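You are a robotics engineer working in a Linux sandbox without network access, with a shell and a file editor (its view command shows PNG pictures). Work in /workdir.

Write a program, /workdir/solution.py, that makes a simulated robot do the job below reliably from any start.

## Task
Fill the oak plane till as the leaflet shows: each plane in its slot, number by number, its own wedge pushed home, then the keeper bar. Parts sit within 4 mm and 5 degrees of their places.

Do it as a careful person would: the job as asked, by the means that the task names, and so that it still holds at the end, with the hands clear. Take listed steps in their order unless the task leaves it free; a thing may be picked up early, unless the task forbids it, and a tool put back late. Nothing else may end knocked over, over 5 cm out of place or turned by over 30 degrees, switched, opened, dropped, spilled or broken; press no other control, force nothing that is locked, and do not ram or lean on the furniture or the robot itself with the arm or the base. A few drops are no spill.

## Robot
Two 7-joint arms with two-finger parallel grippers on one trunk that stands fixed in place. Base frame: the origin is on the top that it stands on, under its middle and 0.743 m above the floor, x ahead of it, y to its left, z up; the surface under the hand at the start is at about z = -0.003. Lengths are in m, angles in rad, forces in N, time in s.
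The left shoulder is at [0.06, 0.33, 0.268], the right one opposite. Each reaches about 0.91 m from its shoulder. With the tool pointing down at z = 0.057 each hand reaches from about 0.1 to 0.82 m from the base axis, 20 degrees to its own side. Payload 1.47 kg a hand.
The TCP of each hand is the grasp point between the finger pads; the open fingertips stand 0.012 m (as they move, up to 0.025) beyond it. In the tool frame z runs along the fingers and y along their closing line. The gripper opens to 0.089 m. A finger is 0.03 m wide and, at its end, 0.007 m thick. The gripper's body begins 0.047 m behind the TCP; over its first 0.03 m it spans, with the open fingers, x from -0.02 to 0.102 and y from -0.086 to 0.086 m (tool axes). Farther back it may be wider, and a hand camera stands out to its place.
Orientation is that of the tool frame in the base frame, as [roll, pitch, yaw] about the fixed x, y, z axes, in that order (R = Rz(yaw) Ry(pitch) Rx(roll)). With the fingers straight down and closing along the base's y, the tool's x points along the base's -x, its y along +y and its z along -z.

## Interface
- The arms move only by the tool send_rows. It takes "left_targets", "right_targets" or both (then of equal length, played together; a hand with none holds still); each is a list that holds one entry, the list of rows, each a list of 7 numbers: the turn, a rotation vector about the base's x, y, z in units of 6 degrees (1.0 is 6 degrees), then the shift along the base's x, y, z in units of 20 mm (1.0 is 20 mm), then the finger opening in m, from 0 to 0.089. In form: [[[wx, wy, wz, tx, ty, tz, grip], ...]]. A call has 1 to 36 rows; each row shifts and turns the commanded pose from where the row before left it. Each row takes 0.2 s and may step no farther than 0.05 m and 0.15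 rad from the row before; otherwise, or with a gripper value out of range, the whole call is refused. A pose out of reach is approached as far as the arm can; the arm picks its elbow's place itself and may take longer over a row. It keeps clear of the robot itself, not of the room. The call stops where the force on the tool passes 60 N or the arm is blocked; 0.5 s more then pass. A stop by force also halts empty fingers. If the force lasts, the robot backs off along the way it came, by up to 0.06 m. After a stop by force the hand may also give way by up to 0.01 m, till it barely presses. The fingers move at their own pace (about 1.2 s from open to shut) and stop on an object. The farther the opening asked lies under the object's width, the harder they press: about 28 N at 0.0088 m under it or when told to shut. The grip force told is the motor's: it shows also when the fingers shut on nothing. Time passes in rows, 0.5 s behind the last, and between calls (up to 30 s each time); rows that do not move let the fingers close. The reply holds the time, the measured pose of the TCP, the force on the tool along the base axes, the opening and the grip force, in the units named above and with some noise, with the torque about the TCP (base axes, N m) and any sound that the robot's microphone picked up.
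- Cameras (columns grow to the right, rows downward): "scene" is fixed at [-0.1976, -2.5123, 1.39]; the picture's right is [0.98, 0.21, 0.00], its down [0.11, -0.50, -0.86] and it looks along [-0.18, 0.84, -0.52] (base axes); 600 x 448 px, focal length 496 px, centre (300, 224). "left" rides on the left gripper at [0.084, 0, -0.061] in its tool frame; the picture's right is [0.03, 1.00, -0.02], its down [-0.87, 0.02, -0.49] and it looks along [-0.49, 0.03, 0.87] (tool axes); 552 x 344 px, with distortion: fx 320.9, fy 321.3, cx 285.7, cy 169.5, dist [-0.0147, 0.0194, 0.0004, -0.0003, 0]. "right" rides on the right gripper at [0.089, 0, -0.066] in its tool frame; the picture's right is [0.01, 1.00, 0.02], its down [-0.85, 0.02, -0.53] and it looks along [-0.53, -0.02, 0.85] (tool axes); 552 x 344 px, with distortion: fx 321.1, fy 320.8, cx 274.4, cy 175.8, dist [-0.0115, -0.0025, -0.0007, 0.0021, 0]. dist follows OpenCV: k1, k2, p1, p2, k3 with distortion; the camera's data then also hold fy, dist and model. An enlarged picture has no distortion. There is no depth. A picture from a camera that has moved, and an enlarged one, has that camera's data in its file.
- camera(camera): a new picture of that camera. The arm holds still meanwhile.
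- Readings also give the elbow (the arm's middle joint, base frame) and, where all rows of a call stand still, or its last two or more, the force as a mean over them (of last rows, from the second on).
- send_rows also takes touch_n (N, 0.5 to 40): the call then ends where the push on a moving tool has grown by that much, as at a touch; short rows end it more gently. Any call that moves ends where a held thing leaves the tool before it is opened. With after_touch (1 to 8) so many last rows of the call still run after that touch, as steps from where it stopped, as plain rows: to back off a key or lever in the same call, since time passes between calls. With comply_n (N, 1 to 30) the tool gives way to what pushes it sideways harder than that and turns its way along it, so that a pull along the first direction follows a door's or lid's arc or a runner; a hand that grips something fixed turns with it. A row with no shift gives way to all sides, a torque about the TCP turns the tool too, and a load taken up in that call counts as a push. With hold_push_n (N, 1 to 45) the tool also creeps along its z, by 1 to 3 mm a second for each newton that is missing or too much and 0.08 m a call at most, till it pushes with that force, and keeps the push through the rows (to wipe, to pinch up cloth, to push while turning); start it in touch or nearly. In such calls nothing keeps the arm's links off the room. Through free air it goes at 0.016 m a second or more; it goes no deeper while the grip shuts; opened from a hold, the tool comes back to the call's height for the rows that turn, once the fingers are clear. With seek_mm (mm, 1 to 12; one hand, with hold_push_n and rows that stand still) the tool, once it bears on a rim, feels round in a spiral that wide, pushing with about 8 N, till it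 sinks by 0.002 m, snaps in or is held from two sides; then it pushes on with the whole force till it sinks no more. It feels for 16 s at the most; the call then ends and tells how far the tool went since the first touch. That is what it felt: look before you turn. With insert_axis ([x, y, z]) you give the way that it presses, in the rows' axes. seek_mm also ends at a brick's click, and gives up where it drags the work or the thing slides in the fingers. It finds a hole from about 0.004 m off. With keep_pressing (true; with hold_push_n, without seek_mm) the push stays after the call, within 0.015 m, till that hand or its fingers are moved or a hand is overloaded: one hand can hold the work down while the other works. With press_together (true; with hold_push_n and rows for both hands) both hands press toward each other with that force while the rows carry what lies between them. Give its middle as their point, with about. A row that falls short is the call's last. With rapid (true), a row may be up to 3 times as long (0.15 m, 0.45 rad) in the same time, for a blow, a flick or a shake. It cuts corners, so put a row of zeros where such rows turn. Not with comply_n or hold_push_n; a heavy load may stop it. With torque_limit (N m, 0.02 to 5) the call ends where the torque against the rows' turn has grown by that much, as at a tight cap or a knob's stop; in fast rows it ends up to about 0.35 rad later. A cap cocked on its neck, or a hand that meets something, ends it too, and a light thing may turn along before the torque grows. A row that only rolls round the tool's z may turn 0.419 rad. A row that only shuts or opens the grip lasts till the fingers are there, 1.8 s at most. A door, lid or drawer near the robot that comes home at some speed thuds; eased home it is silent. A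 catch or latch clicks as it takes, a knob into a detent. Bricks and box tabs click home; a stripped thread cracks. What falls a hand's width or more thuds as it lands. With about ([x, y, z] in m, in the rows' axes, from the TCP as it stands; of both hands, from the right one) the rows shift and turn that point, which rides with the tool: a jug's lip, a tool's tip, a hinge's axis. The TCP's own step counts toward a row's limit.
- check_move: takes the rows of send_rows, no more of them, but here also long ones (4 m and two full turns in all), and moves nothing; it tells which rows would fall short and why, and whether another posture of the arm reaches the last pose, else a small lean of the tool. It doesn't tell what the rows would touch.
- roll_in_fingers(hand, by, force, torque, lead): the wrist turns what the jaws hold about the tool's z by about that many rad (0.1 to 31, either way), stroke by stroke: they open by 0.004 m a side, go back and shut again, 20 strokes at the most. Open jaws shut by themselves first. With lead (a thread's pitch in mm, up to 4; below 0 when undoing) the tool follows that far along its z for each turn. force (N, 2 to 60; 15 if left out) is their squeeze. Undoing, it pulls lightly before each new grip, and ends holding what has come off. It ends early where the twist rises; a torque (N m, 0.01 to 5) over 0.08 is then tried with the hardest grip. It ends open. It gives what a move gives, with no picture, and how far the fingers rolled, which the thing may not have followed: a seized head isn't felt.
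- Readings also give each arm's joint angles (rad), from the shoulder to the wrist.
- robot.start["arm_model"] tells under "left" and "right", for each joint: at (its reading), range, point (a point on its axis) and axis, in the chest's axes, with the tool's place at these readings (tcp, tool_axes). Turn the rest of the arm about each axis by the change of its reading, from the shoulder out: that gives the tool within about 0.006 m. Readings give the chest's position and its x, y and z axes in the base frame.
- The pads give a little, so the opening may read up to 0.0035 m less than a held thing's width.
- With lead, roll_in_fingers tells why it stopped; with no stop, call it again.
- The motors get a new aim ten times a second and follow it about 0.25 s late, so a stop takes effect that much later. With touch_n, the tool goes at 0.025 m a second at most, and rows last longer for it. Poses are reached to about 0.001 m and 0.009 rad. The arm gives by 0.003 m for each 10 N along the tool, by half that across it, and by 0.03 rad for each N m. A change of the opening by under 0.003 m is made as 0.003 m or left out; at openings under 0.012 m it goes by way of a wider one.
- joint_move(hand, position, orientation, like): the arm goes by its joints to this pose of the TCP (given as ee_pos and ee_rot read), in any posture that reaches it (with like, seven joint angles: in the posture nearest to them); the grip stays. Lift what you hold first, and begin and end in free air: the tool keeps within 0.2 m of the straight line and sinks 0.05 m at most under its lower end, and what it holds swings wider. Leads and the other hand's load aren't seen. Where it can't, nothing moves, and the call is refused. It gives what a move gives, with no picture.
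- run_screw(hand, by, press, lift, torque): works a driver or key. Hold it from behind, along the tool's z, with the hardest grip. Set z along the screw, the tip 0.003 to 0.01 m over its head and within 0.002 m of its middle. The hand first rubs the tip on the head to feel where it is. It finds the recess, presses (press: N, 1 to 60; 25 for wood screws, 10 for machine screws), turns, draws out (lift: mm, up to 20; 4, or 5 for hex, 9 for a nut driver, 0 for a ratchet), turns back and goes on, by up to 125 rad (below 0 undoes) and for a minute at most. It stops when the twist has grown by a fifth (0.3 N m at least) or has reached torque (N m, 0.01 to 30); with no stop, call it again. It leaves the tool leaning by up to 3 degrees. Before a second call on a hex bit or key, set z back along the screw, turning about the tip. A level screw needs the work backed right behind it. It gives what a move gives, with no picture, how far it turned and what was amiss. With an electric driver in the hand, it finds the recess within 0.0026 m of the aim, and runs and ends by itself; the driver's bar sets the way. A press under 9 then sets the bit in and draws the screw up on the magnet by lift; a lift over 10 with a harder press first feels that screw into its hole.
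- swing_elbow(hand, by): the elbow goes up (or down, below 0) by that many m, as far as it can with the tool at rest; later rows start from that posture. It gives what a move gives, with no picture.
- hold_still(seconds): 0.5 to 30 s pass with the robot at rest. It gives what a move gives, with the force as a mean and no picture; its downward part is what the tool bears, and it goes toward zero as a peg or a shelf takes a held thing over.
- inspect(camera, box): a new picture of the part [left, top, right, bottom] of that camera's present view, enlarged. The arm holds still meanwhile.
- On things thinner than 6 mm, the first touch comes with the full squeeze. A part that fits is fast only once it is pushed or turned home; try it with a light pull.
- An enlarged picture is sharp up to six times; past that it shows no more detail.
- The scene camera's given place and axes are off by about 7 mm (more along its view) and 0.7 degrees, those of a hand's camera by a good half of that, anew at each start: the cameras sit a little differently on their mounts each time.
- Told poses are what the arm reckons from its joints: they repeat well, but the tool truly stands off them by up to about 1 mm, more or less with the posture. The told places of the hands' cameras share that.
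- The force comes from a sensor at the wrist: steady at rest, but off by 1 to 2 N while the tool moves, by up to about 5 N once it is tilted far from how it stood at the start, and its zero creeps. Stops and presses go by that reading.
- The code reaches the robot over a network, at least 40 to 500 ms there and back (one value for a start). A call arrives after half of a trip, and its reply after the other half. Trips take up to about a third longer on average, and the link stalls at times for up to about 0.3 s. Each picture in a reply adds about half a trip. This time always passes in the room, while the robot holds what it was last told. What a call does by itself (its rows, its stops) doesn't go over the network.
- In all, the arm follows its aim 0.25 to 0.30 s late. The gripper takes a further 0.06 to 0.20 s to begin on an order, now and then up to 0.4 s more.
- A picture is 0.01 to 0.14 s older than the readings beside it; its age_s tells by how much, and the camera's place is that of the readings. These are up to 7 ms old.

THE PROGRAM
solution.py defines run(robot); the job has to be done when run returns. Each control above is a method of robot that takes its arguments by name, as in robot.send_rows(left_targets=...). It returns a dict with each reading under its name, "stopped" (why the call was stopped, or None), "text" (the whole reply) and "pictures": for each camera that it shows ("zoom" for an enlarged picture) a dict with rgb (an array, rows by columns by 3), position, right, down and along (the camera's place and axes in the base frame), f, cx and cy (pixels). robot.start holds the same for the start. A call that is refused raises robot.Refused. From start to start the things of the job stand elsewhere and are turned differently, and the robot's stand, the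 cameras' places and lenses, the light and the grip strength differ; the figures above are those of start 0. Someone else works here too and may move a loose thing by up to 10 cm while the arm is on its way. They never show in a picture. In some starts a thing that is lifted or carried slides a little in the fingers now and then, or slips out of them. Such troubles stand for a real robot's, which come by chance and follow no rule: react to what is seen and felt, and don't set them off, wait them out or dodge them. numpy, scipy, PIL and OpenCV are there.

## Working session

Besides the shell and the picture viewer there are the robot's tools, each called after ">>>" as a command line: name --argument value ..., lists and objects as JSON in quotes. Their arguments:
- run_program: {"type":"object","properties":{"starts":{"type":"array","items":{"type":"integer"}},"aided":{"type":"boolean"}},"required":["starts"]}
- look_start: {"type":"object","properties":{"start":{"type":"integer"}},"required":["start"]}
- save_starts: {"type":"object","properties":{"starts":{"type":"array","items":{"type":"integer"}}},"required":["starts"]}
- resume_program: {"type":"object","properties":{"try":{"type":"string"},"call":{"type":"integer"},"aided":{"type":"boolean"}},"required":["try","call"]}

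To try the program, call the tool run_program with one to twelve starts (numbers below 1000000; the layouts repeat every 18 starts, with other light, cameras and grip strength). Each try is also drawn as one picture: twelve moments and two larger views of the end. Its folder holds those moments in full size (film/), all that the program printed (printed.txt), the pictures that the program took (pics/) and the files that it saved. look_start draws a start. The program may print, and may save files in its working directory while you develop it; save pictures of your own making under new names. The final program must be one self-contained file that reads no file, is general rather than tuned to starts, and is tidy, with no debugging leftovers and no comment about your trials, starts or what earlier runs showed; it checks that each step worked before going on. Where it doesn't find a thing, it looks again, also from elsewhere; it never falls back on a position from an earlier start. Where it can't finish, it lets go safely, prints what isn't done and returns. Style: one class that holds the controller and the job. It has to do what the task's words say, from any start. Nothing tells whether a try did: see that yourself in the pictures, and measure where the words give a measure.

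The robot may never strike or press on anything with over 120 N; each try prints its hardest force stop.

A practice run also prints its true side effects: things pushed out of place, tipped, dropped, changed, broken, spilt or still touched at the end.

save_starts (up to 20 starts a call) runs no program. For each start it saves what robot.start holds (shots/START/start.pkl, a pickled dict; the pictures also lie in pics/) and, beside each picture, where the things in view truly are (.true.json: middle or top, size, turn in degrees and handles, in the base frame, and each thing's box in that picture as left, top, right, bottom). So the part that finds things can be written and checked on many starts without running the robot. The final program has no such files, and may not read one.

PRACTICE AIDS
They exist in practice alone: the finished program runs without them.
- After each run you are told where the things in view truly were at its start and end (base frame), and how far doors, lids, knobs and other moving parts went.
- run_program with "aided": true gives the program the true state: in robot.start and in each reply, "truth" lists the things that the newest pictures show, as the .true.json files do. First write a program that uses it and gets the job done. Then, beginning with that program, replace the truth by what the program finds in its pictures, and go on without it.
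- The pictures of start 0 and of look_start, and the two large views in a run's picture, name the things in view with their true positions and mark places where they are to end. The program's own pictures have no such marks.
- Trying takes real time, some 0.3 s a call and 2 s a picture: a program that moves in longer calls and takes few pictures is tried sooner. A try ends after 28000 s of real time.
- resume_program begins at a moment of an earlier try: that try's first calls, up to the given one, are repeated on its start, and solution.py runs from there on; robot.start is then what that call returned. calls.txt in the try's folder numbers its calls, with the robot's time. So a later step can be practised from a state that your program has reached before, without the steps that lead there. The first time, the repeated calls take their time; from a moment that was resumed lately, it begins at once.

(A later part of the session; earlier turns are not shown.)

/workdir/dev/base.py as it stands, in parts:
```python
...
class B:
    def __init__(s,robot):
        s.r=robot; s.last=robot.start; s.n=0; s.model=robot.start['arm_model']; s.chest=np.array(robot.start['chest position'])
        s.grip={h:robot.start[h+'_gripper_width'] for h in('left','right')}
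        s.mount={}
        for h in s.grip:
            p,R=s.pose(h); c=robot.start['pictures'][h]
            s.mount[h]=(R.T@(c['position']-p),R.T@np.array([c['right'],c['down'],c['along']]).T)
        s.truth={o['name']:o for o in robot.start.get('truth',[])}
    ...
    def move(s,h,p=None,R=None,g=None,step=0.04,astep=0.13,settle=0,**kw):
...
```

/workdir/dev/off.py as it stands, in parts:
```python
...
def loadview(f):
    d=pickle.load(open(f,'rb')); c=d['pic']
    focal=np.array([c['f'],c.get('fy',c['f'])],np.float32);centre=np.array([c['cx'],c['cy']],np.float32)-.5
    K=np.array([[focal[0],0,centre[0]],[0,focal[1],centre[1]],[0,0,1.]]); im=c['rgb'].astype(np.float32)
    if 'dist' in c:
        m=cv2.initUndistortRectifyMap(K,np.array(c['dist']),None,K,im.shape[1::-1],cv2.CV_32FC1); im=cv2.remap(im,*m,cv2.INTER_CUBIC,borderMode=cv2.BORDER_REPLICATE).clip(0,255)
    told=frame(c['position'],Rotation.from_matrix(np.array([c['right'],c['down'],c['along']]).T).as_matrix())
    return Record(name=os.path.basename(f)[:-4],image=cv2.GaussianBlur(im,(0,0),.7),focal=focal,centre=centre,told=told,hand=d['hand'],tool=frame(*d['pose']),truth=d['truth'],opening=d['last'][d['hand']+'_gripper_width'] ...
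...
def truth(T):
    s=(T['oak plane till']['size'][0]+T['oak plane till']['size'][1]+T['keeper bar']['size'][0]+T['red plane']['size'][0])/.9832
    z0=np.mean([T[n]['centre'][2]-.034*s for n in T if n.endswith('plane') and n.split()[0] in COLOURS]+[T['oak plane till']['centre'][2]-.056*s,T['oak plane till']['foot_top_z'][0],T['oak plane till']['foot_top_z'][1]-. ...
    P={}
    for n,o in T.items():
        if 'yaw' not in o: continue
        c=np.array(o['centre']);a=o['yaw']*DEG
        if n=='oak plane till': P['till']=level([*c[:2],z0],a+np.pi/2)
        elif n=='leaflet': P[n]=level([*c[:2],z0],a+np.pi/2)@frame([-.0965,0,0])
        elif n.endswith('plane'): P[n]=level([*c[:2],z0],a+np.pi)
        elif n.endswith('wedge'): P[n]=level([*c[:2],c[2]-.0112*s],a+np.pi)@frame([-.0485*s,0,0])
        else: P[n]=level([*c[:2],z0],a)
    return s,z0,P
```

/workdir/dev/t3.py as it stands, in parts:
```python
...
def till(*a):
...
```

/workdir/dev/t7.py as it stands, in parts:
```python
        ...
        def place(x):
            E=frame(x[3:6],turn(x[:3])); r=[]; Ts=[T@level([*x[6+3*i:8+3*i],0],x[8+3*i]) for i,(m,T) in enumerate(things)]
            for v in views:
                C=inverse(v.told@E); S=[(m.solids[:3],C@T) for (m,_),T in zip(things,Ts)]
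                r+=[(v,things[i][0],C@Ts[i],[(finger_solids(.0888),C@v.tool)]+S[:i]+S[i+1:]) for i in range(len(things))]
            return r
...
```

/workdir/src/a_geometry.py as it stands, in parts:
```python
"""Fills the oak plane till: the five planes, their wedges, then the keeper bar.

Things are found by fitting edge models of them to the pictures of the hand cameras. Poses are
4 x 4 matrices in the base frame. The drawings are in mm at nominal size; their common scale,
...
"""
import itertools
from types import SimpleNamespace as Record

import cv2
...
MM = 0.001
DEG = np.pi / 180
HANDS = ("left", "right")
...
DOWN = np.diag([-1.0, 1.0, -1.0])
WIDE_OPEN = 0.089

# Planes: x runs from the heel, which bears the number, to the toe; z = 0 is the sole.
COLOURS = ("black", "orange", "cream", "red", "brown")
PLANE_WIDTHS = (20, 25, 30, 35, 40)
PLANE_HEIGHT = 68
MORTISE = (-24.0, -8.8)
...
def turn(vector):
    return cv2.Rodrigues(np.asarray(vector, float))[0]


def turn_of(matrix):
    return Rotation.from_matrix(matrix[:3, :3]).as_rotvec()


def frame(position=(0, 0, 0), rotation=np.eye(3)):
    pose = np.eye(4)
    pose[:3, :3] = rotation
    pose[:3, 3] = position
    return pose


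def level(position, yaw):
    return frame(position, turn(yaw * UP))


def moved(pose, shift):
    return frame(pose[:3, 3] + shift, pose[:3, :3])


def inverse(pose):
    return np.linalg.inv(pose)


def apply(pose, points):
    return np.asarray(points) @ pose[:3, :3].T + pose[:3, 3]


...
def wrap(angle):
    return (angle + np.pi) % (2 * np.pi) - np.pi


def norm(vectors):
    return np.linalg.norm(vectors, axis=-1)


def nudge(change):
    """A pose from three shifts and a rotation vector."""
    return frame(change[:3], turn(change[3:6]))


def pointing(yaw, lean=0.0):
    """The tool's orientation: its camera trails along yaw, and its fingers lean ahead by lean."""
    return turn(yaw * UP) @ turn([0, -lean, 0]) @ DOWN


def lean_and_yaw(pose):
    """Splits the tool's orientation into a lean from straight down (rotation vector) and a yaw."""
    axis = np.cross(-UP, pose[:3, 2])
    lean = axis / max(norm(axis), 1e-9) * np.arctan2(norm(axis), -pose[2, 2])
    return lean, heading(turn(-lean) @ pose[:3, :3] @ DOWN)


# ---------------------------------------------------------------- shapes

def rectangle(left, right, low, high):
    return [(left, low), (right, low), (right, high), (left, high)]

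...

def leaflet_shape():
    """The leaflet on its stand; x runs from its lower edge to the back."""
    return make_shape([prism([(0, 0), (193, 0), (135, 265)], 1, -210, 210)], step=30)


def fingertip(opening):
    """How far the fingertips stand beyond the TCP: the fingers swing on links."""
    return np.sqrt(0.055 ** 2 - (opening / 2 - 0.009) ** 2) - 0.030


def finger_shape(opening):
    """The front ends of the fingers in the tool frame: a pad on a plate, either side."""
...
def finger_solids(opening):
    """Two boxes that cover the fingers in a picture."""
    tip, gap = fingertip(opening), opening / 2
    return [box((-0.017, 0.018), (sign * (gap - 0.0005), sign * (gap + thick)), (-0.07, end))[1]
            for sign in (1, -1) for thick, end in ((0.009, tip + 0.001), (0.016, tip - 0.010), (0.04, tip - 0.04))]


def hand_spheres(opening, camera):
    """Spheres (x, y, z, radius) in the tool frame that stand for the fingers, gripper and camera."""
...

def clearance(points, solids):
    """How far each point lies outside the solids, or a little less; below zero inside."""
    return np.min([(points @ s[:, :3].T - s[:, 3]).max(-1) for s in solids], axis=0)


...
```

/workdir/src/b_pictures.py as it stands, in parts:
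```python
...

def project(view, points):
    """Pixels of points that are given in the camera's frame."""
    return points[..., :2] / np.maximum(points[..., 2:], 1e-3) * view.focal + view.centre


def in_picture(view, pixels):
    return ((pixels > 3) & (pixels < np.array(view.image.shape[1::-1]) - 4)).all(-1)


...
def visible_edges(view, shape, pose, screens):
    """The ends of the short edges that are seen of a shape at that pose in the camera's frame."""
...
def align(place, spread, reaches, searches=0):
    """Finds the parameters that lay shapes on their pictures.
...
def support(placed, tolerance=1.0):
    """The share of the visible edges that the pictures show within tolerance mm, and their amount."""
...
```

View /workdir/pics/m1.png

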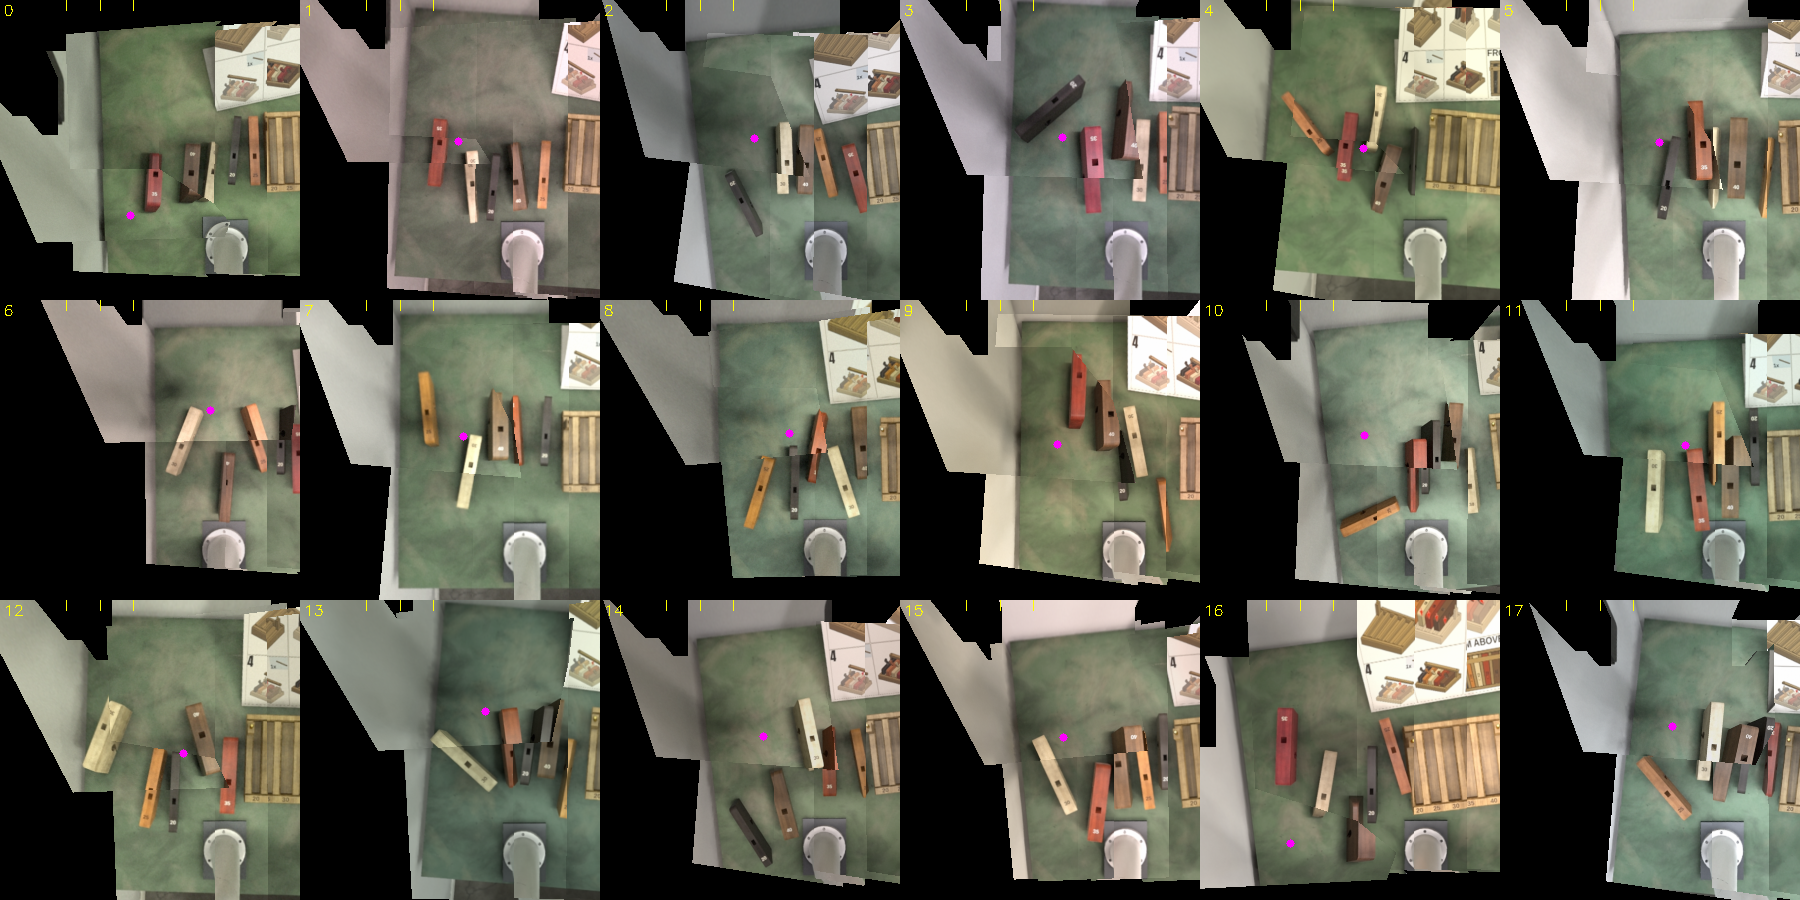

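```bash
cd /workdir && cat > src/c_arms.py <<'E'


# ---------------------------------------------------------------- the robot and its job

class TillFiller:
    """Controls both arms and does the job. A step that fails raises RuntimeError and is tried anew."""

    def __init__(self, robot):
        self.robot = robot
        self.readings = robot.start
        self.chest = np.array(robot.start["chest position"])
        self.arms = {hand: Record(**{key: np.array(value) for key, value in robot.start["arm_model"][hand].items()})
                     for hand in HANDS}
        self.mounts = {hand: inverse(self.tool(hand)) @ told_pose(robot.start["pictures"][hand]) for hand in HANDS}
        self.camera_errors = {hand: np.eye(4) for hand in HANDS}
        self.openings = {hand: WIDE_OPEN for hand in HANDS}
        self.held = {hand: None for hand in HANDS}
        self.scale, self.top, self.walls = 1.0, -0.003, []
        self.till = self.new_thing("till", "till", till_shape)
        self.leaflet = self.new_thing("leaflet", "leaflet", leaflet_shape)
        self.planes = [self.new_thing(f"{colour} plane", "plane", plane_shape, i) for i, colour in enumerate(COLOURS)]
        self.wedges = [self.new_thing(f"{colour} wedge", "wedge", wedge_shape, i) for i, colour in enumerate(COLOURS)]
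        self.keeper = self.new_thing("keeper bar", "keeper", keeper_shape)
        self.parts = self.planes + self.wedges + [self.keeper]
        self.things = self.parts + [self.till, self.leaflet]
        self.set_scale(1.0)

    @staticmethod
    def new_thing(name, kind, drawing, index=None):
        draw = drawing if index is None else partial(drawing, index)
        return Record(name=name, kind=kind, index=index, draw=draw, pose=None, in_hand=None, done=False)

    def set_scale(self, scale):
        self.scale, self.unit = scale, scale * MM
        for thing in self.things:
            thing.shape = thing.draw(scale)

    # ------------------------------------------------------------ readings and kinematics

    def tool(self, hand):
        rotation = Rotation.from_euler("xyz", self.readings[f"{hand}_ee_rot"])
        return frame(self.readings[f"{hand}_ee_pos"], rotation.as_matrix())

    def joints(self, hand):
        return np.array(self.readings[f"{hand}_joint angles"])

    def force(self, hand):
        return np.array(self.readings[f"{hand}_contact_force"])

    def gap(self, hand):
        return self.readings[f"{hand}_gripper_width"]

    def chain(self, hand, joints):
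        """The tool's pose, and a point on each joint's axis and its direction."""
        arm, pose, points, axes = self.arms[hand], frame(self.chest), [], []
        for point, axis, angle in zip(arm.point, arm.axis, joints - arm.at):
            points.append(apply(pose, point))
            axes.append(pose[:3, :3] @ axis)
            rotation = turn(axis * angle)
            pose = pose @ frame(point - rotation @ point, rotation)
        return pose @ frame(arm.tcp, arm.tool_axes.T), np.array(points), np.array(axes)

    def track(self, hand, joints, poses):
        """The joint angles and joint places with which the arm would follow the poses, or None."""
        angles, places = [], []
        for goal in poses:
            for _ in range(8):
                pose, points, axes = self.chain(hand, joints)
                error = np.r_[goal[:3, 3] - pose[:3, 3], 0.3 * turn_of(goal[:3, :3] @ pose[:3, :3].T)]
                if norm(error) < 2 * MM:
                    break
                jacobian = np.vstack([np.cross(axes, pose[:3, 3] - points).T, 0.3 * axes.T])
                joints = joints + jacobian.T @ np.linalg.solve(jacobian @ jacobian.T + 1e-4 * np.eye(6), error)
            else:
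                return None
            angles.append(joints)
            places.append(points)
        return np.array(angles), np.array(places)

    # ------------------------------------------------------------ planning

    def body(self, hand, opening, load=None, in_hand=None):
        """Spheres in the tool frame for a hand and what it carries."""
        spheres = hand_spheres(opening, self.mounts[hand])
        if load is None:
            return spheres
        return np.vstack([spheres, np.c_[apply(in_hand, load.shape.points), np.zeros(len(load.shape.points))]])

    def present_body(self, hand):
        load = self.held[hand]
        return self.body(hand, max(self.gap(hand), self.openings[hand]), load, load and load.in_hand)

    def room(self, spheres, ignored=()):
        """How far each sphere in the base frame is from the walls and things, up to 0.1 m."""
        centres, radii = spheres[..., :3], spheres[..., 3]
        free = np.full(radii.shape, 0.1)
        for wall in self.walls:
            free = np.minimum(free, centres @ wall[:3] - wall[3] - radii - WALL_MARGIN)
        for thing in self.things:
            if thing.pose is None or thing.in_hand is not None or any(thing is other for other in ignored):
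                continue
            local = apply(inverse(thing.pose), centres)
            distance = norm((abs(local - thing.shape.middle) - thing.shape.size / 2).clip(0, None))
            near = distance - radii < 0.03
            distance[near] = clearance(local[near], thing.shape.solids)
            free = np.minimum(free, distance - radii)
        return free

    def own_room(self, hand, poses, places):
        """How far the hand and forearm stay from the robot's columns, mast and other arm."""
        other = HANDS[1 - HANDS.index(hand)]
        own = arm_spheres(poses, places)
        fixed = [(*self.arms[side].point[0, :2], z, 0.06) for side in HANDS for z in np.arange(0, 0.3, 0.04)]
        fixed += [(*MAST, z, 0.06) for z in np.arange(0, 0.8, 0.05)]
        other_pose, other_places, _ = self.chain(other, self.joints(other))
        spheres = np.vstack([fixed, arm_spheres(other_pose[None], other_places[None])[0]])
        moving = own[:, UPPER_ARM_SPHERES:, None]
        return (norm(moving[..., :3] - spheres[:, :3]) - moving[..., 3] - spheres[:, 3]).min((1, 2))

    def leg(self, hand, joints, start, goal):
        """A straight move that turns the way round which the last joint allows, or None."""
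        spin = wrap(lean_and_yaw(goal)[1] - lean_and_yaw(start)[1])
        for _ in range(2):
            poses = between(start, goal, spin, 0.04, 0.25)
            tracked = self.track(hand, joints, poses)
            if tracked is None:
                return None
            angles, places = tracked
            excess = angles[-1, 6] - wrap(angles[-1, 6])
            if abs(excess) < 1:
                limits = self.arms[hand].range
                slack = np.minimum(angles - limits[:, 0], limits[:, 1] - angles).min(1)
                apart = self.own_room(hand, poses, places)
                if slack.min() < min(0.05, slack[0] - 0.01) or apart.min() < min(0.005, apart[0] - MM):
                    return None
                return Record(goal=goal, spin=spin, poses=poses, joints=angles[-1], places=places)
            spin += excess * np.sign(self.arms[hand].axis[6] @ self.arms[hand].tool_axes[2])
        return None

    def route(self, hand, joints, start, goal, body, ignored=()):
        """Legs that lead up, across and down to the goal without touching anything, or None."""
        (here, first), (there, last) = ((pose[:3, 3], pose[:3, :3]) for pose in (start, goal))
        needed = min(0.012, self.room(carried(np.array([start, goal]), body), ignored).min() - MM)
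        lowest = min((body[:, :3] @ rotation[2] - body[:, 3]).min() for rotation in (first, last))
        height = max(here[2], there[2], self.top + 0.095 - lowest if norm((there - here)[:2]) > 0.05 else 0)
        hub = np.array([0.32, 0.7 * self.arms[hand].point[0, 1], 0])
        for extra, detour in itertools.chain(itertools.product((0, 0.045, 0.1), [()]),
                                             itertools.product((0.05, 0.15), ([first], [last], [first, last]))):
            stops = [(here, first)] + [(hub, rotation) for rotation in detour] + [(there, last)]
            stops = [start] + [frame([*place[:2], height + extra], rotation) for place, rotation in stops] + [goal]
            legs = []
            for a, b in zip(stops, stops[1:]):
                if np.allclose(a, b, atol=MM) and (legs or b is not goal):
                    continue
                leg = self.leg(hand, legs[-1].joints if legs else joints, a, b)
                if leg is None:
                    break
                leg.room = min(self.room(carried(between(a, b, leg.spin, 0.02, 0.15), body), ignored).min(),
                               self.room(arm_spheres(leg.poses, leg.places)[:, :-HAND_SPHERES], ignored).min())
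                if leg.room < needed:
                    break
                legs.append(leg)
            else:
                return legs
        return None

    # ------------------------------------------------------------ moving

    def rows(self, hand, poses):
        poses = [self.tool(hand), *poses]
        return [np.r_[turn_of(b[:3, :3] @ a[:3, :3].T) / (6 * DEG), (b - a)[:3, 3] / 0.02, self.openings[hand]].tolist()
                for a, b in zip(poses, poses[1:])]

    def send(self, hand, poses, **options):
        """Moves the tool through the poses, a row each. Tells why it was stopped, if it was."""
        rows = self.rows(hand, poses)
        for part in np.array_split(rows, -(-len(rows) // 36)):
            self.readings = self.robot.send_rows(**{f"{hand}_targets": [part.tolist()]}, **options)
            if self.readings["stopped"]:
                break
        return self.readings["stopped"]

    def allowed(self, hand, legs):
        """Asks the robot whether it can follow these legs."""
        poses = [pose for leg in legs for pose in between(leg.poses[0], leg.goal, leg.spin, 1.0, 1.0)[1:]]
        reply = self.robot.check_move(**{f"{hand}_targets": [self.rows(hand, poses)[:36]]})
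        return not any("fall short" in key for key in reply)

    def follow(self, hand, legs):
        for leg in legs:
            pace = np.clip(leg.room / 0.03, 0.3, 1)
            start = self.tool(hand)
            spin = leg.spin + wrap(lean_and_yaw(leg.poses[0])[1] - lean_and_yaw(start)[1])
            stopped = self.send(hand, between(start, leg.goal, spin, 0.045 * pace, 0.14, eased=True)[1:])
            if stopped:
                raise RuntimeError(f"the {hand} arm was stopped: {stopped}")
            if not np.allclose(self.tool(hand)[:3], leg.goal[:3], rtol=0, atol=[0.06, 0.06, 0.06, 0.008]):
                raise RuntimeError(f"the {hand} arm fell short")

    def travel(self, hand, goals):
        """Goes to the first of these poses that can be reached freely."""
        body = self.present_body(hand)
        for goal in goals:
            if self.room(carried(goal[None], body)).min() > 0.008:
                legs = self.route(hand, self.joints(hand), self.tool(hand), goal, body)
                if legs and self.allowed(hand, legs):
                    self.follow(hand, legs)
                    return goal
        raise RuntimeError(f"the {hand} arm has no free way")

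    def glide(self, hand, goal, step=0.012, **options):
        """A short, straight move."""
        start = self.tool(hand)
        spin = wrap(lean_and_yaw(goal)[1] - lean_and_yaw(start)[1])
        return self.send(hand, between(start, goal, spin, step, 0.06)[1:], **options)

    def settle_at(self, hand, goal):
        """A short move in free air, repeated until the readings agree with the goal."""
        for _ in range(3):
            if self.glide(hand, goal):
                raise RuntimeError(f"the {hand} arm was stopped: {self.readings['stopped']}")
            if np.allclose(self.tool(hand)[:3], goal[:3], rtol=0, atol=[0.002, 0.002, 0.002, 0.0002]):
                break

    def set_fingers(self, hand, opening):
        self.openings[hand] = float(np.clip(opening, 0, WIDE_OPEN))
        self.send(hand, [self.tool(hand)])
E
python3 - <<'E'
p='/workdir/src/a_geometry.py'; s=open(p).read()
s=s.replace("import itertools\n","import itertools\nfrom functools import partial\n")
s=s.replace("WIDE_OPEN = 0.089\n","WIDE_OPEN = 0.089\nMAST = (-0.06, 0.0)\nWALL_MARGIN = 0.005\nUPPER_ARM_SPHERES = 4\nHAND_SPHERES = 7\n")
s=s.replace("""def turn_of(matrix):
    return Rotation.from_matrix(matrix[:3, :3]).as_rotvec()
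""","""def turn_of(matrix):
    return cv2.Rodrigues(matrix[:3, :3])[0].ravel()
""")
s=s.replace('''

# ---------------------------------------------------------------- shapes
''','''

def between(start, goal, spin, step, angle, eased=False):
    """Tool poses along a straight line, both ends included, while the yaw changes by spin."""
    (lean, yaw), last_lean = lean_and_yaw(start), lean_and_yaw(goal)[0]
    shift = goal[:3, 3] - start[:3, 3]
    count = max(norm(shift) / step, (abs(spin) + norm(last_lean - lean)) / angle, 0.5)
    shares = np.linspace(0, 1, int(np.ceil(count)) + 1)
    if eased:
        shares = np.r_[0, np.cumsum(np.convolve(np.diff(shares), np.ones(3) / 3))]
    return np.array([frame(start[:3, 3] + t * shift, turn(lean + t * (last_lean - lean)) @ pointing(yaw + t * spin))
                     for t in shares])


def carried(poses, spheres):
    """Where spheres that ride with the tool are at each of its poses."""
    centres = spheres[:, :3] @ poses[:, :3, :3].transpose(0, 2, 1) + poses[:, None, :3, 3]
    return np.dstack([centres, np.tile(spheres[:, 3], (len(poses), 1))])


# ---------------------------------------------------------------- shapes
''')
s=s.replace('''def leaflet_shape():
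    """The leaflet on its stand; x runs from its lower edge to the back."""''','''def leaflet_shape(_scale):
    """The leaflet on its stand, which has one size; x runs from its lower edge to the back."""''')
s=s.replace('''def clearance(''','''def arm_spheres(poses, places):
    """Coarse spheres along an arm from the shoulder to the fingers, for each of its postures."""
    links = ((1, 2, UPPER_ARM_SPHERES), (3, 5, 7), (5, 6, 2))
    centres = np.hstack([np.linspace(places[:, a], places[:, b], count, axis=1) for a, b, count in links])
    hand = np.array([(0, 0, -0.24, 0.05), (0, 0, -0.17, 0.045), (0, 0, -0.11, 0.05), (0.085, 0, -0.075, 0.025),
                     (0, 0.04, -0.055, 0.03), (0, -0.04, -0.055, 0.03), (0, 0, -0.01, 0.03)])
    return np.hstack([np.dstack([centres, np.full(centres.shape[:2], 0.055)]), carried(poses, hand)])


def clearance(''')
open(p,'w').write(s)
p='/workdir/src/b_pictures.py'; s=open(p).read()
s=s.replace('''def project(view, points):''','''def told_pose(picture):
    axes = np.array([picture["right"], picture["down"], picture["along"]]).T
    return frame(picture["position"], Rotation.from_matrix(axes).as_matrix())


def make_view(picture, **details):
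    """A picture freed of distortion and grain, with its camera's data."""
    focal = np.array([picture["f"], picture.get("fy", picture["f"])], np.float32)
    centre = np.array([picture["cx"], picture["cy"]], np.float32) - 0.5
    image = np.asarray(picture["rgb"], np.float32)
    if "dist" in picture:
        lens = np.array([[focal[0], 0, centre[0]], [0, focal[1], centre[1]], [0, 0, 1]], float)
        maps = cv2.initUndistortRectifyMap(lens, np.array(picture["dist"]), None, lens, image.shape[1::-1], cv2.CV_32FC1)
        image = cv2.remap(image, *maps, cv2.INTER_CUBIC, borderMode=cv2.BORDER_REPLICATE).clip(0, 255)
    return Record(image=cv2.GaussianBlur(image, (0, 0), 0.7), focal=focal, centre=centre,
                  told=told_pose(picture), **details)


def project(view, points):''')
open(p,'w').write(s)
E
```

```text
(no output)
```

```bash
cd /workdir && cat > src/d_seeing.py <<'E'

    # ------------------------------------------------------------ measuring

    def eye(self, hand):
        return self.tool(hand) @ self.mounts[hand] @ self.camera_errors[hand]

    def camera_of(self, view):
        return view.told @ self.camera_errors[view.hand]

    def shoot(self, hand, around=None, margin=0.012):
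        """A picture from a hand's camera, enlarged to the points around, if any are given."""
        if around is None:
            picture = self.robot.camera(camera=hand)["pictures"][hand]
        else:
            lens = self.robot.start["pictures"][hand]
            size = np.array(lens["rgb"].shape[1::-1])
            points = apply(inverse(self.eye(hand)), around)
            low, high = (((points[:, :2] + side) / points[:, 2:].clip(0.01) * lens["f"] + (lens["cx"], lens["cy"]))
                         for side in (-margin, margin))
            low = low.min(0).clip(0, size - 60)
            frame_box = np.r_[low, high.max(0).clip(low + 60, size)].astype(int).tolist()
            picture = self.robot.inspect(camera=hand, box=frame_box)["pictures"]["zoom"]
        return make_view(picture, hand=hand, tool=told_pose(picture) @ inverse(self.mounts[hand]),
                         opening=self.gap(hand))

    def pose_of(self, thing):
        """A thing's pose, be it at rest or in a hand."""
        for hand in HANDS:
            if self.held[hand] is thing:
                return self.tool(hand) @ thing.in_hand
        return thing.pose

    def screens(self, view, target=None):
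        """The solids that may hide the target in a view, with their poses in the camera's frame."""
        to_camera = inverse(self.camera_of(view))
        screens = [(finger_solids(view.opening), to_camera @ view.tool)]
        for thing in self.things:
            if thing is not target and thing.pose is not None:
                pose = to_camera @ self.pose_of(thing)
                if in_picture(view, project(view, apply(pose, thing.shape.points))).any():
                    screens.append((thing.shape.solids, pose))
        return screens

    def fit(self, thing, guess, views, spread, pivot=None, searches=1, reaches=(4, 2.5, 1.5, 1)):
        """Fits a thing's pose to views. The spread (mm, degrees) is in the axes of the pivot."""
        pivot = frame(apply(guess, thing.shape.middle)) if pivot is None else pivot
        setups = [(view, inverse(self.camera_of(view)) @ pivot, self.screens(view, thing)) for view in views]
        local = inverse(pivot) @ guess

        def place(change):
            return [(view, thing.shape, seen @ nudge(change) @ local, screens) for view, seen, screens in setups]

        change = align(place, np.array(spread) * np.repeat([MM, DEG], 3), reaches, searches)
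        share, amount = support(place(change))
        return Record(pose=pivot @ nudge(change) @ local, share=share, amount=amount)

    def calibrate_on_fingers(self, hand):
        """Finds where a camera truly sits from pictures of the fingertips, and returns these."""
        half = self.gap(hand) / 2
        views = [self.shoot(hand, apply(self.tool(hand), [[0.008, y, 0.002]]), 0.028) for y in (half, -half)]
        fingers = finger_shape(self.gap(hand))

        def place(shift):
            return [(view, fingers, inverse(self.mounts[hand] @ frame(shift)), []) for view in views]

        self.camera_errors[hand] = frame(align(place, [0.003, 0.003, 0.007], (2, 1, 0.6, 0.4), searches=2))
        return views

    def calibrate_on_till(self, finger_views, till_views):
        """Finds the cameras' errors, the common scale and the height of the top, all at once."""
        fingers = finger_shape(finger_views[0].opening)
        screens = [self.screens(view, self.till) for view in till_views]

        def unpack(change):
            errors, tills = {}, {}
            for hand, own in zip(HANDS, change[2:].reshape(2, 10)):
                errors[hand] = self.camera_errors[hand] @ nudge(own)
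                tills[hand] = self.till.pose @ level(own[6:9] + change[0] * UP, own[9])
            return errors, tills, 1 + change[1]

        def place(change):
            errors, tills, growth = unpack(change)
            placed = [(view, fingers, inverse(self.mounts[view.hand] @ errors[view.hand]), []) for view in finger_views]
            for view, hiding in zip(till_views, screens):
                pose = inverse(view.told @ errors[view.hand]) @ tills[view.hand] @ np.diag([growth] * 3 + [1])
                placed.append((view, self.till.shape, pose, hiding))
            return placed

        spread = [0.005, 0.03] + 2 * ([0.001] * 3 + [0.005] * 3 + [0.003, 0.003, 0.0001, 0.01])
        change = align(place, spread, (6, 4, 3, 2, 1.5, 1))
        self.camera_errors, tills, growth = unpack(change)
        self.top += change[0]
        self.till.pose = tills["left"]
        self.set_scale(self.scale * growth)
        return support(place(change)[len(finger_views):])[0]
E
cat >> dev/off.py <<'E'
def offline(st):
    f=TillFiller(Record(start=pickle.load(open(f'/workdir/shots/{st}/start.pkl','rb'))))
    V={os.path.basename(p)[:-4]:loadview(p) for p in glob.glob(f'/workdir/data/{st}/*.pkl')}
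    for v in V.values(): v.tool=v.told@inverse(f.mounts[v.hand])
    return f,V
def pmap(fn,items):
    import multiprocessing as mp
    with mp.get_context('fork').Pool(2) as p: return p.map(fn,items,1)
E
cat > dev/t9.py <<'E'
from off import *
def one(st):
    f,V=offline(st); s,z0,P=truth(V['r4'].truth); t=time.time()
    fv=[]
    for h in HANDS:
        it=iter([V[h[0]+'f0'],V[h[0]+'f1']]); f.shoot=lambda *a:next(it); fv+=f.calibrate_on_fingers(h)
    f.set_scale(s*1.01); f.top=-.003; f.till.pose=moved(P['till'],[.001,-.001,f.top-z0])
    sup=f.calibrate_on_till(fv,[V[n] for n in('r0','r1','r4','l1','l2')])
    print(st,'ds%% %.2f dz %.2f'%((f.scale/s-1)*100,(f.top-z0)*1e3),'till',(f.till.pose-P['till'])[:2,3]*1e3,'sup %.2f'%sup,*[np.r_[E[:3,3],turn_of(E)].round(4)*1e3 for E in f.camera_errors.values()],'%.1fs'%(time.time()-t))
    return dict(errors=f.camera_errors,scale=f.scale,top=f.top,till=f.till.pose)
pickle.dump(pmap(one,range(18)),open('dev/cal18.pkl','wb'))
E
python3 dev/t9.py
```

```text
0 ds% -0.38 dz 0.23 till [-2.19 -0.66] sup 0.48 [  2.8  -5.  -10.9  -1.8  -5.3   9.8] [ 3.  -0.1 -2.3 -2.3  0.1  2.7] 0.3s
2 ds% -0.35 dz -0.48 till [ 5.45 -0.46] sup 0.39 [ 7.4  3.  12.6  0.9 -1.1 12.3] [ 2.4 -0.2  4.9 -6.2  2.8 -4.5] 0.3s
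5 ds% -0.10 dz -0.75 till [-0.47 -1.37] sup 0.54 [-2.5 -1.   3.3 -1.   1.7 -4.8] [ 5.2  0.9 -0.3 -3.3  1.  -1.2] 0.3s
7 ds% -0.28 dz -0.37 till [-1.17  0.37] sup 0.44 [ 0.6 -2.8  5.7 -1.7  5.9  3. ] [-0.7  0.4  5.4  0.7 -0.9  0.5] 0.3s
9 ds% -0.24 dz 0.52 till [-1.39 -0.52] sup 0.43 [ 0.7 -2.6  1.1 -4.5  3.  -2.5] [ 5.8  1.1 -7.   0.8  4.7 -4.6] 0.3s
11 ds% -0.39 dz 0.06 till [-0.31  0.4 ] sup 0.44 [-0.5 -0.6  1.7  0.5  1.  -4.2] [-0.7 -3.8 -1.2  7.8  1.7 -6.1] 0.3s
13 ds% -0.24 dz -0.25 till [0.81 0.35] sup 0.40 [ 5.1 -2.3  7.4 -2.1 -0.1 -5.3] [-1.4 -0.2  1.5  1.8  0.6  1.5] 0.3s
15 ds% -0.35 dz 1.27 till [-3.53 -0.95] sup 0.43 [ 0.6 -1.3 -1.1 -0.1 -5.4  9.3] [ 1.1 -0.6 -3.5 -3.3 -0.1  4.8] 0.3s
16 ds% -0.45 dz 1.32 till [-2.14 -1.13] sup 0.42 [-2.4 -0.7  1.5  6.  -1.8  0.4] [ 2.4  2.3 12.  -7.3  2.6  1.9] 0.3s
1 ds% -0.49 dz -0.65 till [-1.68  2.08] sup 0.46 [ 1.9  0.3 -3.8 -3.   2.6 -4. ] [-2.2  2.  -2.5  0.4 -0.7 -2.5] 0.4s
3 ds% 0.20 dz -1.45 till [ 2.85 -0.69] sup 0.51 [  9.3  -9.5 -10.6   5.2  -4.4   2.3] [-2.6 -3.8 -5.8  3.3 -2.8  1.3] 0.3s
4 ds% -0.19 dz -0.11 till [-0.08 -0.73] sup 0.47 [-0.1 -3.5 -4.7 -1.6  0.1  2. ] [ 5.6 -3.5  2.3  1.8 -1.5 -1.5] 0.3s
6 ds% -0.57 dz 0.77 till [-0.38  0.8 ] sup 0.52 [-0.6  0.2 -4.2  0.4  5.1  0.4] [ 4.5 -0.6  6.6  0.4  1.8 -2.1] 0.3s
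8 ds% -0.24 dz -0.01 till [0.61 0.12] sup 0.55 [-1.9 -3.5  0.1  1.1 -1.  -0.3] [-0.5 -1.  -2.8 -3.6 -1.6  1. ] 0.3s
10 ds% -0.29 dz 0.38 till [ 0.29 -0.11] sup 0.59 [  3.3  -9.4 -11.7  -2.2  -1.2  -3.1] [-0.4 -0.5  0.6  0.6 -3.   0.9] 0.3s
12 ds% -0.50 dz 0.20 till [ 0.53 -0.19] sup 0.48 [-0.2 -0.8  3.2  3.4  1.4 -0.5] [-0.3 -2.9 -0.  -0.6 -1.6  7.1] 0.3s
14 ds% 0.28 dz 2.18 till [ 0.36 -0.95] sup 0.45 [-2.8 -0.6 -6.2 -4.9  1.6  2.8] [ -0.3  -2.8   9.2  -7.6 -12.5  -5.8] 0.3s
17 ds% -0.43 dz 1.06 till [-0.71  2.28] sup 0.45 [ 3.4  1.7 -2.5 -2.9  1.  -4.4] [ 2.8 -3.3  5.8  1.   0.9 -0.1] 0.3s
```

```bash
cd /workdir && cat > src/f_job.py <<'E'

    # ------------------------------------------------------------ looking from somewhere

    def vantage(self, hand, point, distance, yaw, tilt=0.0):
        """The tool pose from which the camera sees a point, tilted from straight down along yaw."""
        mount = self.mounts[hand]
        rotation = pointing(yaw, tilt + 5 * DEG - np.arctan2(-mount[0, 2], mount[2, 2]))
        return frame(point - distance * pointing(yaw, tilt)[:, 2] - rotation @ mount[:3, 3], rotation)

    def park(self, hand):
        side = 1 if hand == "left" else -1
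        self.travel(hand, [frame([x, self.till.pose[1, 3] + side * y, 0.36], pointing(-90 * DEG))
                           for y in (0.5, 0.45, 0.4, 0.35) for x in (0.28, 0.34)])

    # ------------------------------------------------------------ where parts belong and how to hold them

    def width(self, part):
        return part.shape.size[1]

    def places(self, part):
        """The poses in which a part is where the leaflet shows it."""
        if part.kind == "plane":
            return [self.till.pose @ frame(self.unit * np.array([SLOT_X, SLOT_Y[part.index], SLOT_FLOOR]))]
        if part.kind == "keeper":
            seat = self.unit * np.array([PIN[0], 0, POST_TOP])
            return [self.till.pose @ level(seat, yaw * DEG) for yaw in (90, -90)]
        mouth = frame(self.unit * np.array([MORTISE[0], 0, PLANE_HEIGHT]), turn([0, BED_ANGLE, 0]))
        return [self.planes[part.index].pose @ mouth @ frame([self.unit * (HOME_DEPTH - WEDGE_REACH), 0, 0])]

    def way_in(self, part, place):
        """The shift that takes a part from just outside its place into it."""
        if part.kind == "wedge":
            return place[:3, 0] * (HOME_DEPTH + 10) * self.unit
        return -UP * 33 * self.unit

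    def grips(self, part):
        """Ways to hold an upright part: the tool's pose in its frame and the opening, best first."""
        if part.kind == "plane":
            alongs = {along: abs(along) / 20 for along in range(-60, 61, 12)}
            leans = {lean: abs(lean) / 10 for lean in (0, 15, -15, 30, -30)}
            heights = {PLANE_HEIGHT - 24: 0, PLANE_HEIGHT - 18: 0.7, PLANE_HEIGHT - 13: 2.5}
            yaws = {0: 0, 180: 0.5}
        elif part.kind == "wedge":
            alongs, heights, yaws = {4: 0}, {7.5: 0}, {180: 0}
            leans = {lean: abs(lean - 50) / 10 for lean in (20, 30, 40, 50)}
        else:
            alongs = {along: abs(along + 55) / 20 for along in range(-75, 76, 20)}
            leans, heights, yaws = {0: 0, 15: 2, -15: 2}, {2.5: 0}, {0: 0}
        sides = {6: 0, 4: 0.6, 2.5: 1.5}
        tip, choices = fingertip(self.width(part)), []
        for along, lean, height, yaw, side in itertools.product(alongs, leans, heights, yaws, sides):
            sine, cosine = np.sin(lean * DEG), np.cos(lean * DEG)
            position = [along * self.unit - (tip - 12 * MM) * sine, 0,
                        height * self.unit + (tip - 3 * MM) * cosine + (13 * abs(sine) + 3) * MM]
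            grip = frame(position, turn([0, -lean * DEG, 0]) @ pointing(yaw * DEG))
            cost = alongs[along] + leans[lean] + heights[height] + yaws[yaw] + sides[side]
            for end in (0, np.pi) if part.kind == "keeper" else (0,):
                choices.append(Record(cost=cost, pose=level([0, 0, 0], end) @ grip, what=(along, lean, height, yaw, side),
                                      opening=self.width(part) + 2 * side * MM))
        return sorted(choices, key=lambda choice: choice.cost)

    def reach(self, hand, joints, start, goal, way, body, ignored):
        """Legs to the goal less the way, and the joint angles at the goal itself; or None."""
        ready = moved(goal, -way)
        if self.room(carried(between(ready, goal, 0, 0.01, 1), body), ignored).min() < 1 * MM:
            return None
        legs = self.route(hand, joints, start, ready, body, ignored)
        last = legs and self.leg(hand, legs[-1].joints, ready, goal)
        return last and legs + [last]

    def plan_pick(self, hand, part):
        for grip in self.grips(part):
            grasp = part.pose @ grip.pose
            way = -UP * (self.height_of(part) - grasp[2, 3] + 0.05)
            fetch = self.reach(hand, self.joints(hand), self.tool(hand), grasp, way, self.body(hand, grip.opening), [part])
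            for place in self.places(part) if fetch else ():
                body = self.body(hand, self.width(part) + 6 * MM)
                bring = self.reach(hand, fetch[-2].joints, moved(grasp, -way), place @ grip.pose,
                                   self.way_in(part, place), body, [part])
                if bring and self.allowed(hand, fetch + bring):
                    return grip, fetch[:-1], place
        raise RuntimeError(f"no way to hold the {part.name}")

    def height_of(self, part):
        return apply(part.pose, part.shape.points)[:, 2].max()

    def measure(self, hand, thing, spread=(3, 3, 0.5, 0, 0, 2)):
        view = self.shoot(hand, apply(thing.pose, thing.shape.points))
        found = self.fit(thing, thing.pose, [view], spread)
        if found.share > 0.25:
            thing.pose = found.pose
        return found.share > 0.25

    def measure_in_hand(self, hand):
        part = self.held[hand]
        view = self.shoot(hand)
        found = self.fit(part, view.tool @ part.in_hand, [view], (2, 0.4, 2, 0.3, 3, 0.3), view.tool,
                         reaches=(2, 1.2, 0.7, 0.4))
        part.in_hand = inverse(view.tool) @ found.pose

    def pick(self, hand, part):
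        grip, legs, place = self.plan_pick(hand, part)
        self.openings[hand] = WIDE_OPEN
        self.follow(hand, legs)
        if not self.measure(hand, part):
            raise RuntimeError(f"the {part.name} isn't where it was")
        grasp = part.pose @ grip.pose
        above = frame([*grasp[:2, 3], self.tool(hand)[2, 3] - 0.015], grasp[:3, :3])
        self.set_fingers(hand, grip.opening)
        self.settle_at(hand, above)
        if self.glide(hand, grasp, touch_n=6):
            self.glide(hand, above)
            raise RuntimeError(f"the fingers met something over the {part.name}")
        self.set_fingers(hand, 0)
        self.held[hand], part.in_hand = part, inverse(self.tool(hand)) @ part.pose
        self.glide(hand, moved(above, 0.015 * UP))
        return place

    def insert(self, hand, part, place):
        way = self.way_in(part, place)
        self.travel(hand, [moved(place, lift * UP - way) @ inverse(part.in_hand) for lift in (0.01, 0.02, 0.03)])
        self.measure_in_hand(hand)
        self.measure(hand, self.planes[part.index] if part.kind == "wedge" else self.till, (1, 1, 0.2, 0, 0, 0.3))
        place = min(self.places(part), key=lambda pose: abs(pose - place).sum())
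        self.settle_at(hand, moved(place, 0.003 * UP - way) @ inverse(part.in_hand))
        self.glide(hand, moved(place, 0.003 * UP - 0.5 * way) @ inverse(part.in_hand), touch_n=6)
        self.glide(hand, moved(place, 0.1 * way) @ inverse(part.in_hand), touch_n=8)
        if part.kind == "wedge":
            for push in (15, 25, 35, 45):
                self.send(hand, [self.tool(hand)] * 8, hold_push_n=push, insert_axis=place[:3, 0].tolist())
            self.measure_in_hand(hand)
        part.pose = self.pose_of(part)
        self.set_fingers(hand, self.width(part) + 8 * MM)
        self.held[hand] = part.in_hand = None
        self.glide(hand, moved(self.tool(hand), 0.07 * UP))
        self.set_fingers(hand, WIDE_OPEN)
        self.measure(hand, part)
E
cat > dev/build.py <<'E'
import glob,sys
s=''.join(open(f).read() for f in sorted(glob.glob('/workdir/src/*.py')))
for f in sys.argv[1:]: s+='\n\n'+open(f'/workdir/dev/{f}.py').read()
open('/workdir/solution.py','w').write(s); compile(s,'solution.py','exec'); print(len(s.splitlines()),'lines')
E
cat > dev/log.py <<'E'
import pickle,time,sys,traceback
np.set_printoptions(precision=1,suppress=True,linewidth=220)
def where():
    f=sys._getframe(2); n=[]
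    while f and len(n)<3:
        if f.f_code.co_name not in('send','call','<lambda>','<listcomp>','<genexpr>'): n.append(f.f_code.co_name)
        f=f.f_back
    return '<'.join(n)
def six(T): return np.r_[T[:3,3]*1e3,Rotation.from_matrix(T[:3,:3]).as_euler('xyz',degrees=True)]
class Spy:
    def __init__(s,r): s.r=r; s.start=r.start; s.Refused=r.Refused; s.n=0; s.truth={}; s.note(r.start)
    def note(s,rep):
        for o in rep.get('truth',[]):
            p=s.truth.get(o['name'])
            if p and 'centre' in p and 'centre' in o and (np.abs(np.subtract(p['centre'],o['centre'])).max()>.0015 or p.get('tilt')!=o.get('tilt')): print('      TRUE',o['name'],o['centre'],o.get('yaw'),o.get('tilt'),o['foot_top_z'],'was',p['centre'],p.get('yaw'))
            s.truth[o['name']]=o
    def __getattr__(s,k):
        def call(**a):
            rep=getattr(s.r,k)(**a); s.n+=1
            if k=='send_rows':
                h='left' if 'left_targets' in a else 'right'
                print('#%d %.0fs'%(s.n,rep['clock']),h[0],where(),len(a[h+'_targets'][0]),{q:v for q,v in a.items() if 'targets' not in q and 'axis' not in q} or '',np.array(rep[h+'_ee_pos'])*1e3,np.degrees(rep[h+'_ee_rot']),'F',rep[h+'_contact_force'],'M',rep[h+'_wrist_torque'],'g %.1f %.0f'%(rep[h+'_gripper_width']*1e3,rep[h+'_grip_force']),rep['stopped'] or '',*[f'{q}:{v}' for q,v in rep.items() if 'sound' in q or 'short' in q or 'heard' in q])
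            elif k=='check_move':
                if any('short' in q for q in rep): print('#%d'%s.n,rep['text'][:260])
            elif k not in('camera','inspect'): print('#%d'%s.n,k,rep['stopped'])
            s.note(rep); return rep
        return call
class Logged(TillFiller):
    def __init__(s,robot): super().__init__(Spy(robot)); s.k=0
    def shoot(s,*a,**k):
        v=super().shoot(*a,**k); v.n=s.robot.n; return v
    def state(s):
        return dict(errors=s.camera_errors,scale=s.scale,top=s.top,walls=s.walls,poses={t.name:t.pose for t in s.things},in_hand={t.name:t.in_hand for t in s.things},done={t.name:t.done for t in s.things},
                    held={h:t and t.name for h,t in s.held.items()},mounts=s.mounts,readings={k:v for k,v in s.readings.items() if k not in('pictures','text')},truth=dict(s.robot.truth))
    def keep(s,name,views,**k):
        pack=[dict({q:x for q,x in vars(v).items() if q in('focal','centre','told','hand','tool','opening','n')},jpg=cv2.imencode('.jpg',v.image.round().astype(np.uint8),[cv2.IMWRITE_JPEG_QUALITY,97,cv2.IMWRITE_JPEG_SAMPLING_FACTOR,cv2.IMWRITE_JPEG_SAMPLING_FACTOR_444])[1]) for v in views]
        pickle.dump(dict(views=pack,state=s.state(),**k),open(name+'.pkl','wb'))
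    def fit(s,thing,guess,views,spread,pivot=None,*a,**k):
        r=super().fit(thing,guess,views,spread,pivot,*a,**k)
        if 'candidates' in where(): return r
        name='f%04d_%s'%(views[-1].n,thing.name.replace(' ','_'))
        print('   fit',name,where(),'share %.2f of %.0f'%(r.share,r.amount),'at',six(r.pose),'change',six(inverse(guess)@r.pose))
        ims=[]
        for v in views:
            im=(255*(v.image[...,::-1]/255.)**.75).astype(np.uint8).copy(); T=inverse(s.camera_of(v))@r.pose
            for p,q in project(v,apply(T,visible_edges(v,thing.shape,T,s.screens(v,thing)))): cv2.line(im,tuple((p*16).astype(int)),tuple(((p+q)*8).astype(int)),(255,255,0),1,cv2.LINE_AA,4)
            ims.append(im[::-1,::-1])
        H=max(i.shape[0] for i in ims); cv2.imwrite(name+'.jpg',np.hstack([np.pad(i,((0,H-i.shape[0]),(0,0),(0,0))) for i in ims]))
        s.keep(name,views,thing=thing.name,guess=guess,spread=spread,pivot=pivot,result=r.pose,args=(a,k))
        return r
E
cat > dev/phys.py <<'E'
def true_pose(f,thing):
    o=f.robot.truth['oak plane till' if thing.name=='till' else thing.name]; c=np.array(o['centre']); a=o['yaw']*DEG; s=f.scale; z0=f.top
    if thing.kind=='till': return level([*c[:2],z0],a+np.pi/2)
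    if thing.kind=='leaflet': return level([*c[:2],z0],a+np.pi/2)@frame([-.0965,0,0])
    if thing.kind=='plane': return level([*c[:2],z0],a+np.pi)
    if thing.kind=='wedge': return level([*c[:2],z0+(.008*s if o['foot_top_z'][0]>z0+.004 else 0)],a+np.pi)@frame([-.0485*s,0,0])
    return level([*c[:2],z0],a)
def run(robot):
    f=Logged(robot); T=f.robot.truth
    fv=[v for h in HANDS for v in f.calibrate_on_fingers(h)]
    f.walls=[np.array([0,-1,0,-.76])]
    for y in(0.05,-.15,-.36):
        f.travel('right',[f.vantage('right',np.array([.36,y,0]),.42,-90*DEG)]); f.shoot('right')
    f.travel('left',[f.vantage('left',np.array([.34,.4,0]),.43,-90*DEG)]); f.shoot('left')
    f.set_scale((T['oak plane till']['size'][0]+T['oak plane till']['size'][1])/.5076); f.top=T['oak plane till']['foot_top_z'][0]
    def oracle():
        for t in f.things:
            if t.pose is None and (t.name in T or t.name=='till'): t.pose=true_pose(f,t)
    oracle(); tv=[]
    for h in HANDS:
        f.park('right' if h=='left' else 'left')
        for yaw,d in((-90,.42),(180,.36),(90,.40)):
            try: f.travel(h,[f.vantage(h,f.till.pose[:3,3],d,(yaw+e)*DEG) for e in(0,30,-30,60,-60)]); tv.append(f.shoot(h,apply(f.till.pose,f.till.shape.points)))
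            except RuntimeError as e: print(e)
    s0,z0=f.scale,f.top; f.keep('cal',fv+tv)
    print('cal',f.calibrate_on_till(fv,tv),f.scale/s0,f.top-z0,[six(E) for E in f.camera_errors.values()],six(f.till.pose)-six(true_pose(f,f.till)),[v.image.shape for v in tv])
    oracle(); last=None
    for part in f.parts:
        h='left' if part.kind=='plane' else 'right'
        print('=====',part.name)
        try:
            if h!=last: f.park('right' if h=='left' else 'left'); last=h
            for k in range(2):
                part.pose=true_pose(f,part); t=time.process_time()
                try: place=f.pick(h,part); break
                except RuntimeError as e: print('FAILED',e)
            else: continue
            print('cpu',time.process_time()-t,'in hand',six(inverse(part.in_hand)))
            f.insert(h,part,place)
        except RuntimeError as e:
            print('FAILED',e)
            f.shoot(h); f.held[h]=part.in_hand=None; f.set_fingers(h,WIDE_OPEN); f.glide(h,moved(f.tool(h),.1*UP)); f.shoot(h)
E
python3 dev/build.py log phys
```

```text
1082 lines
```

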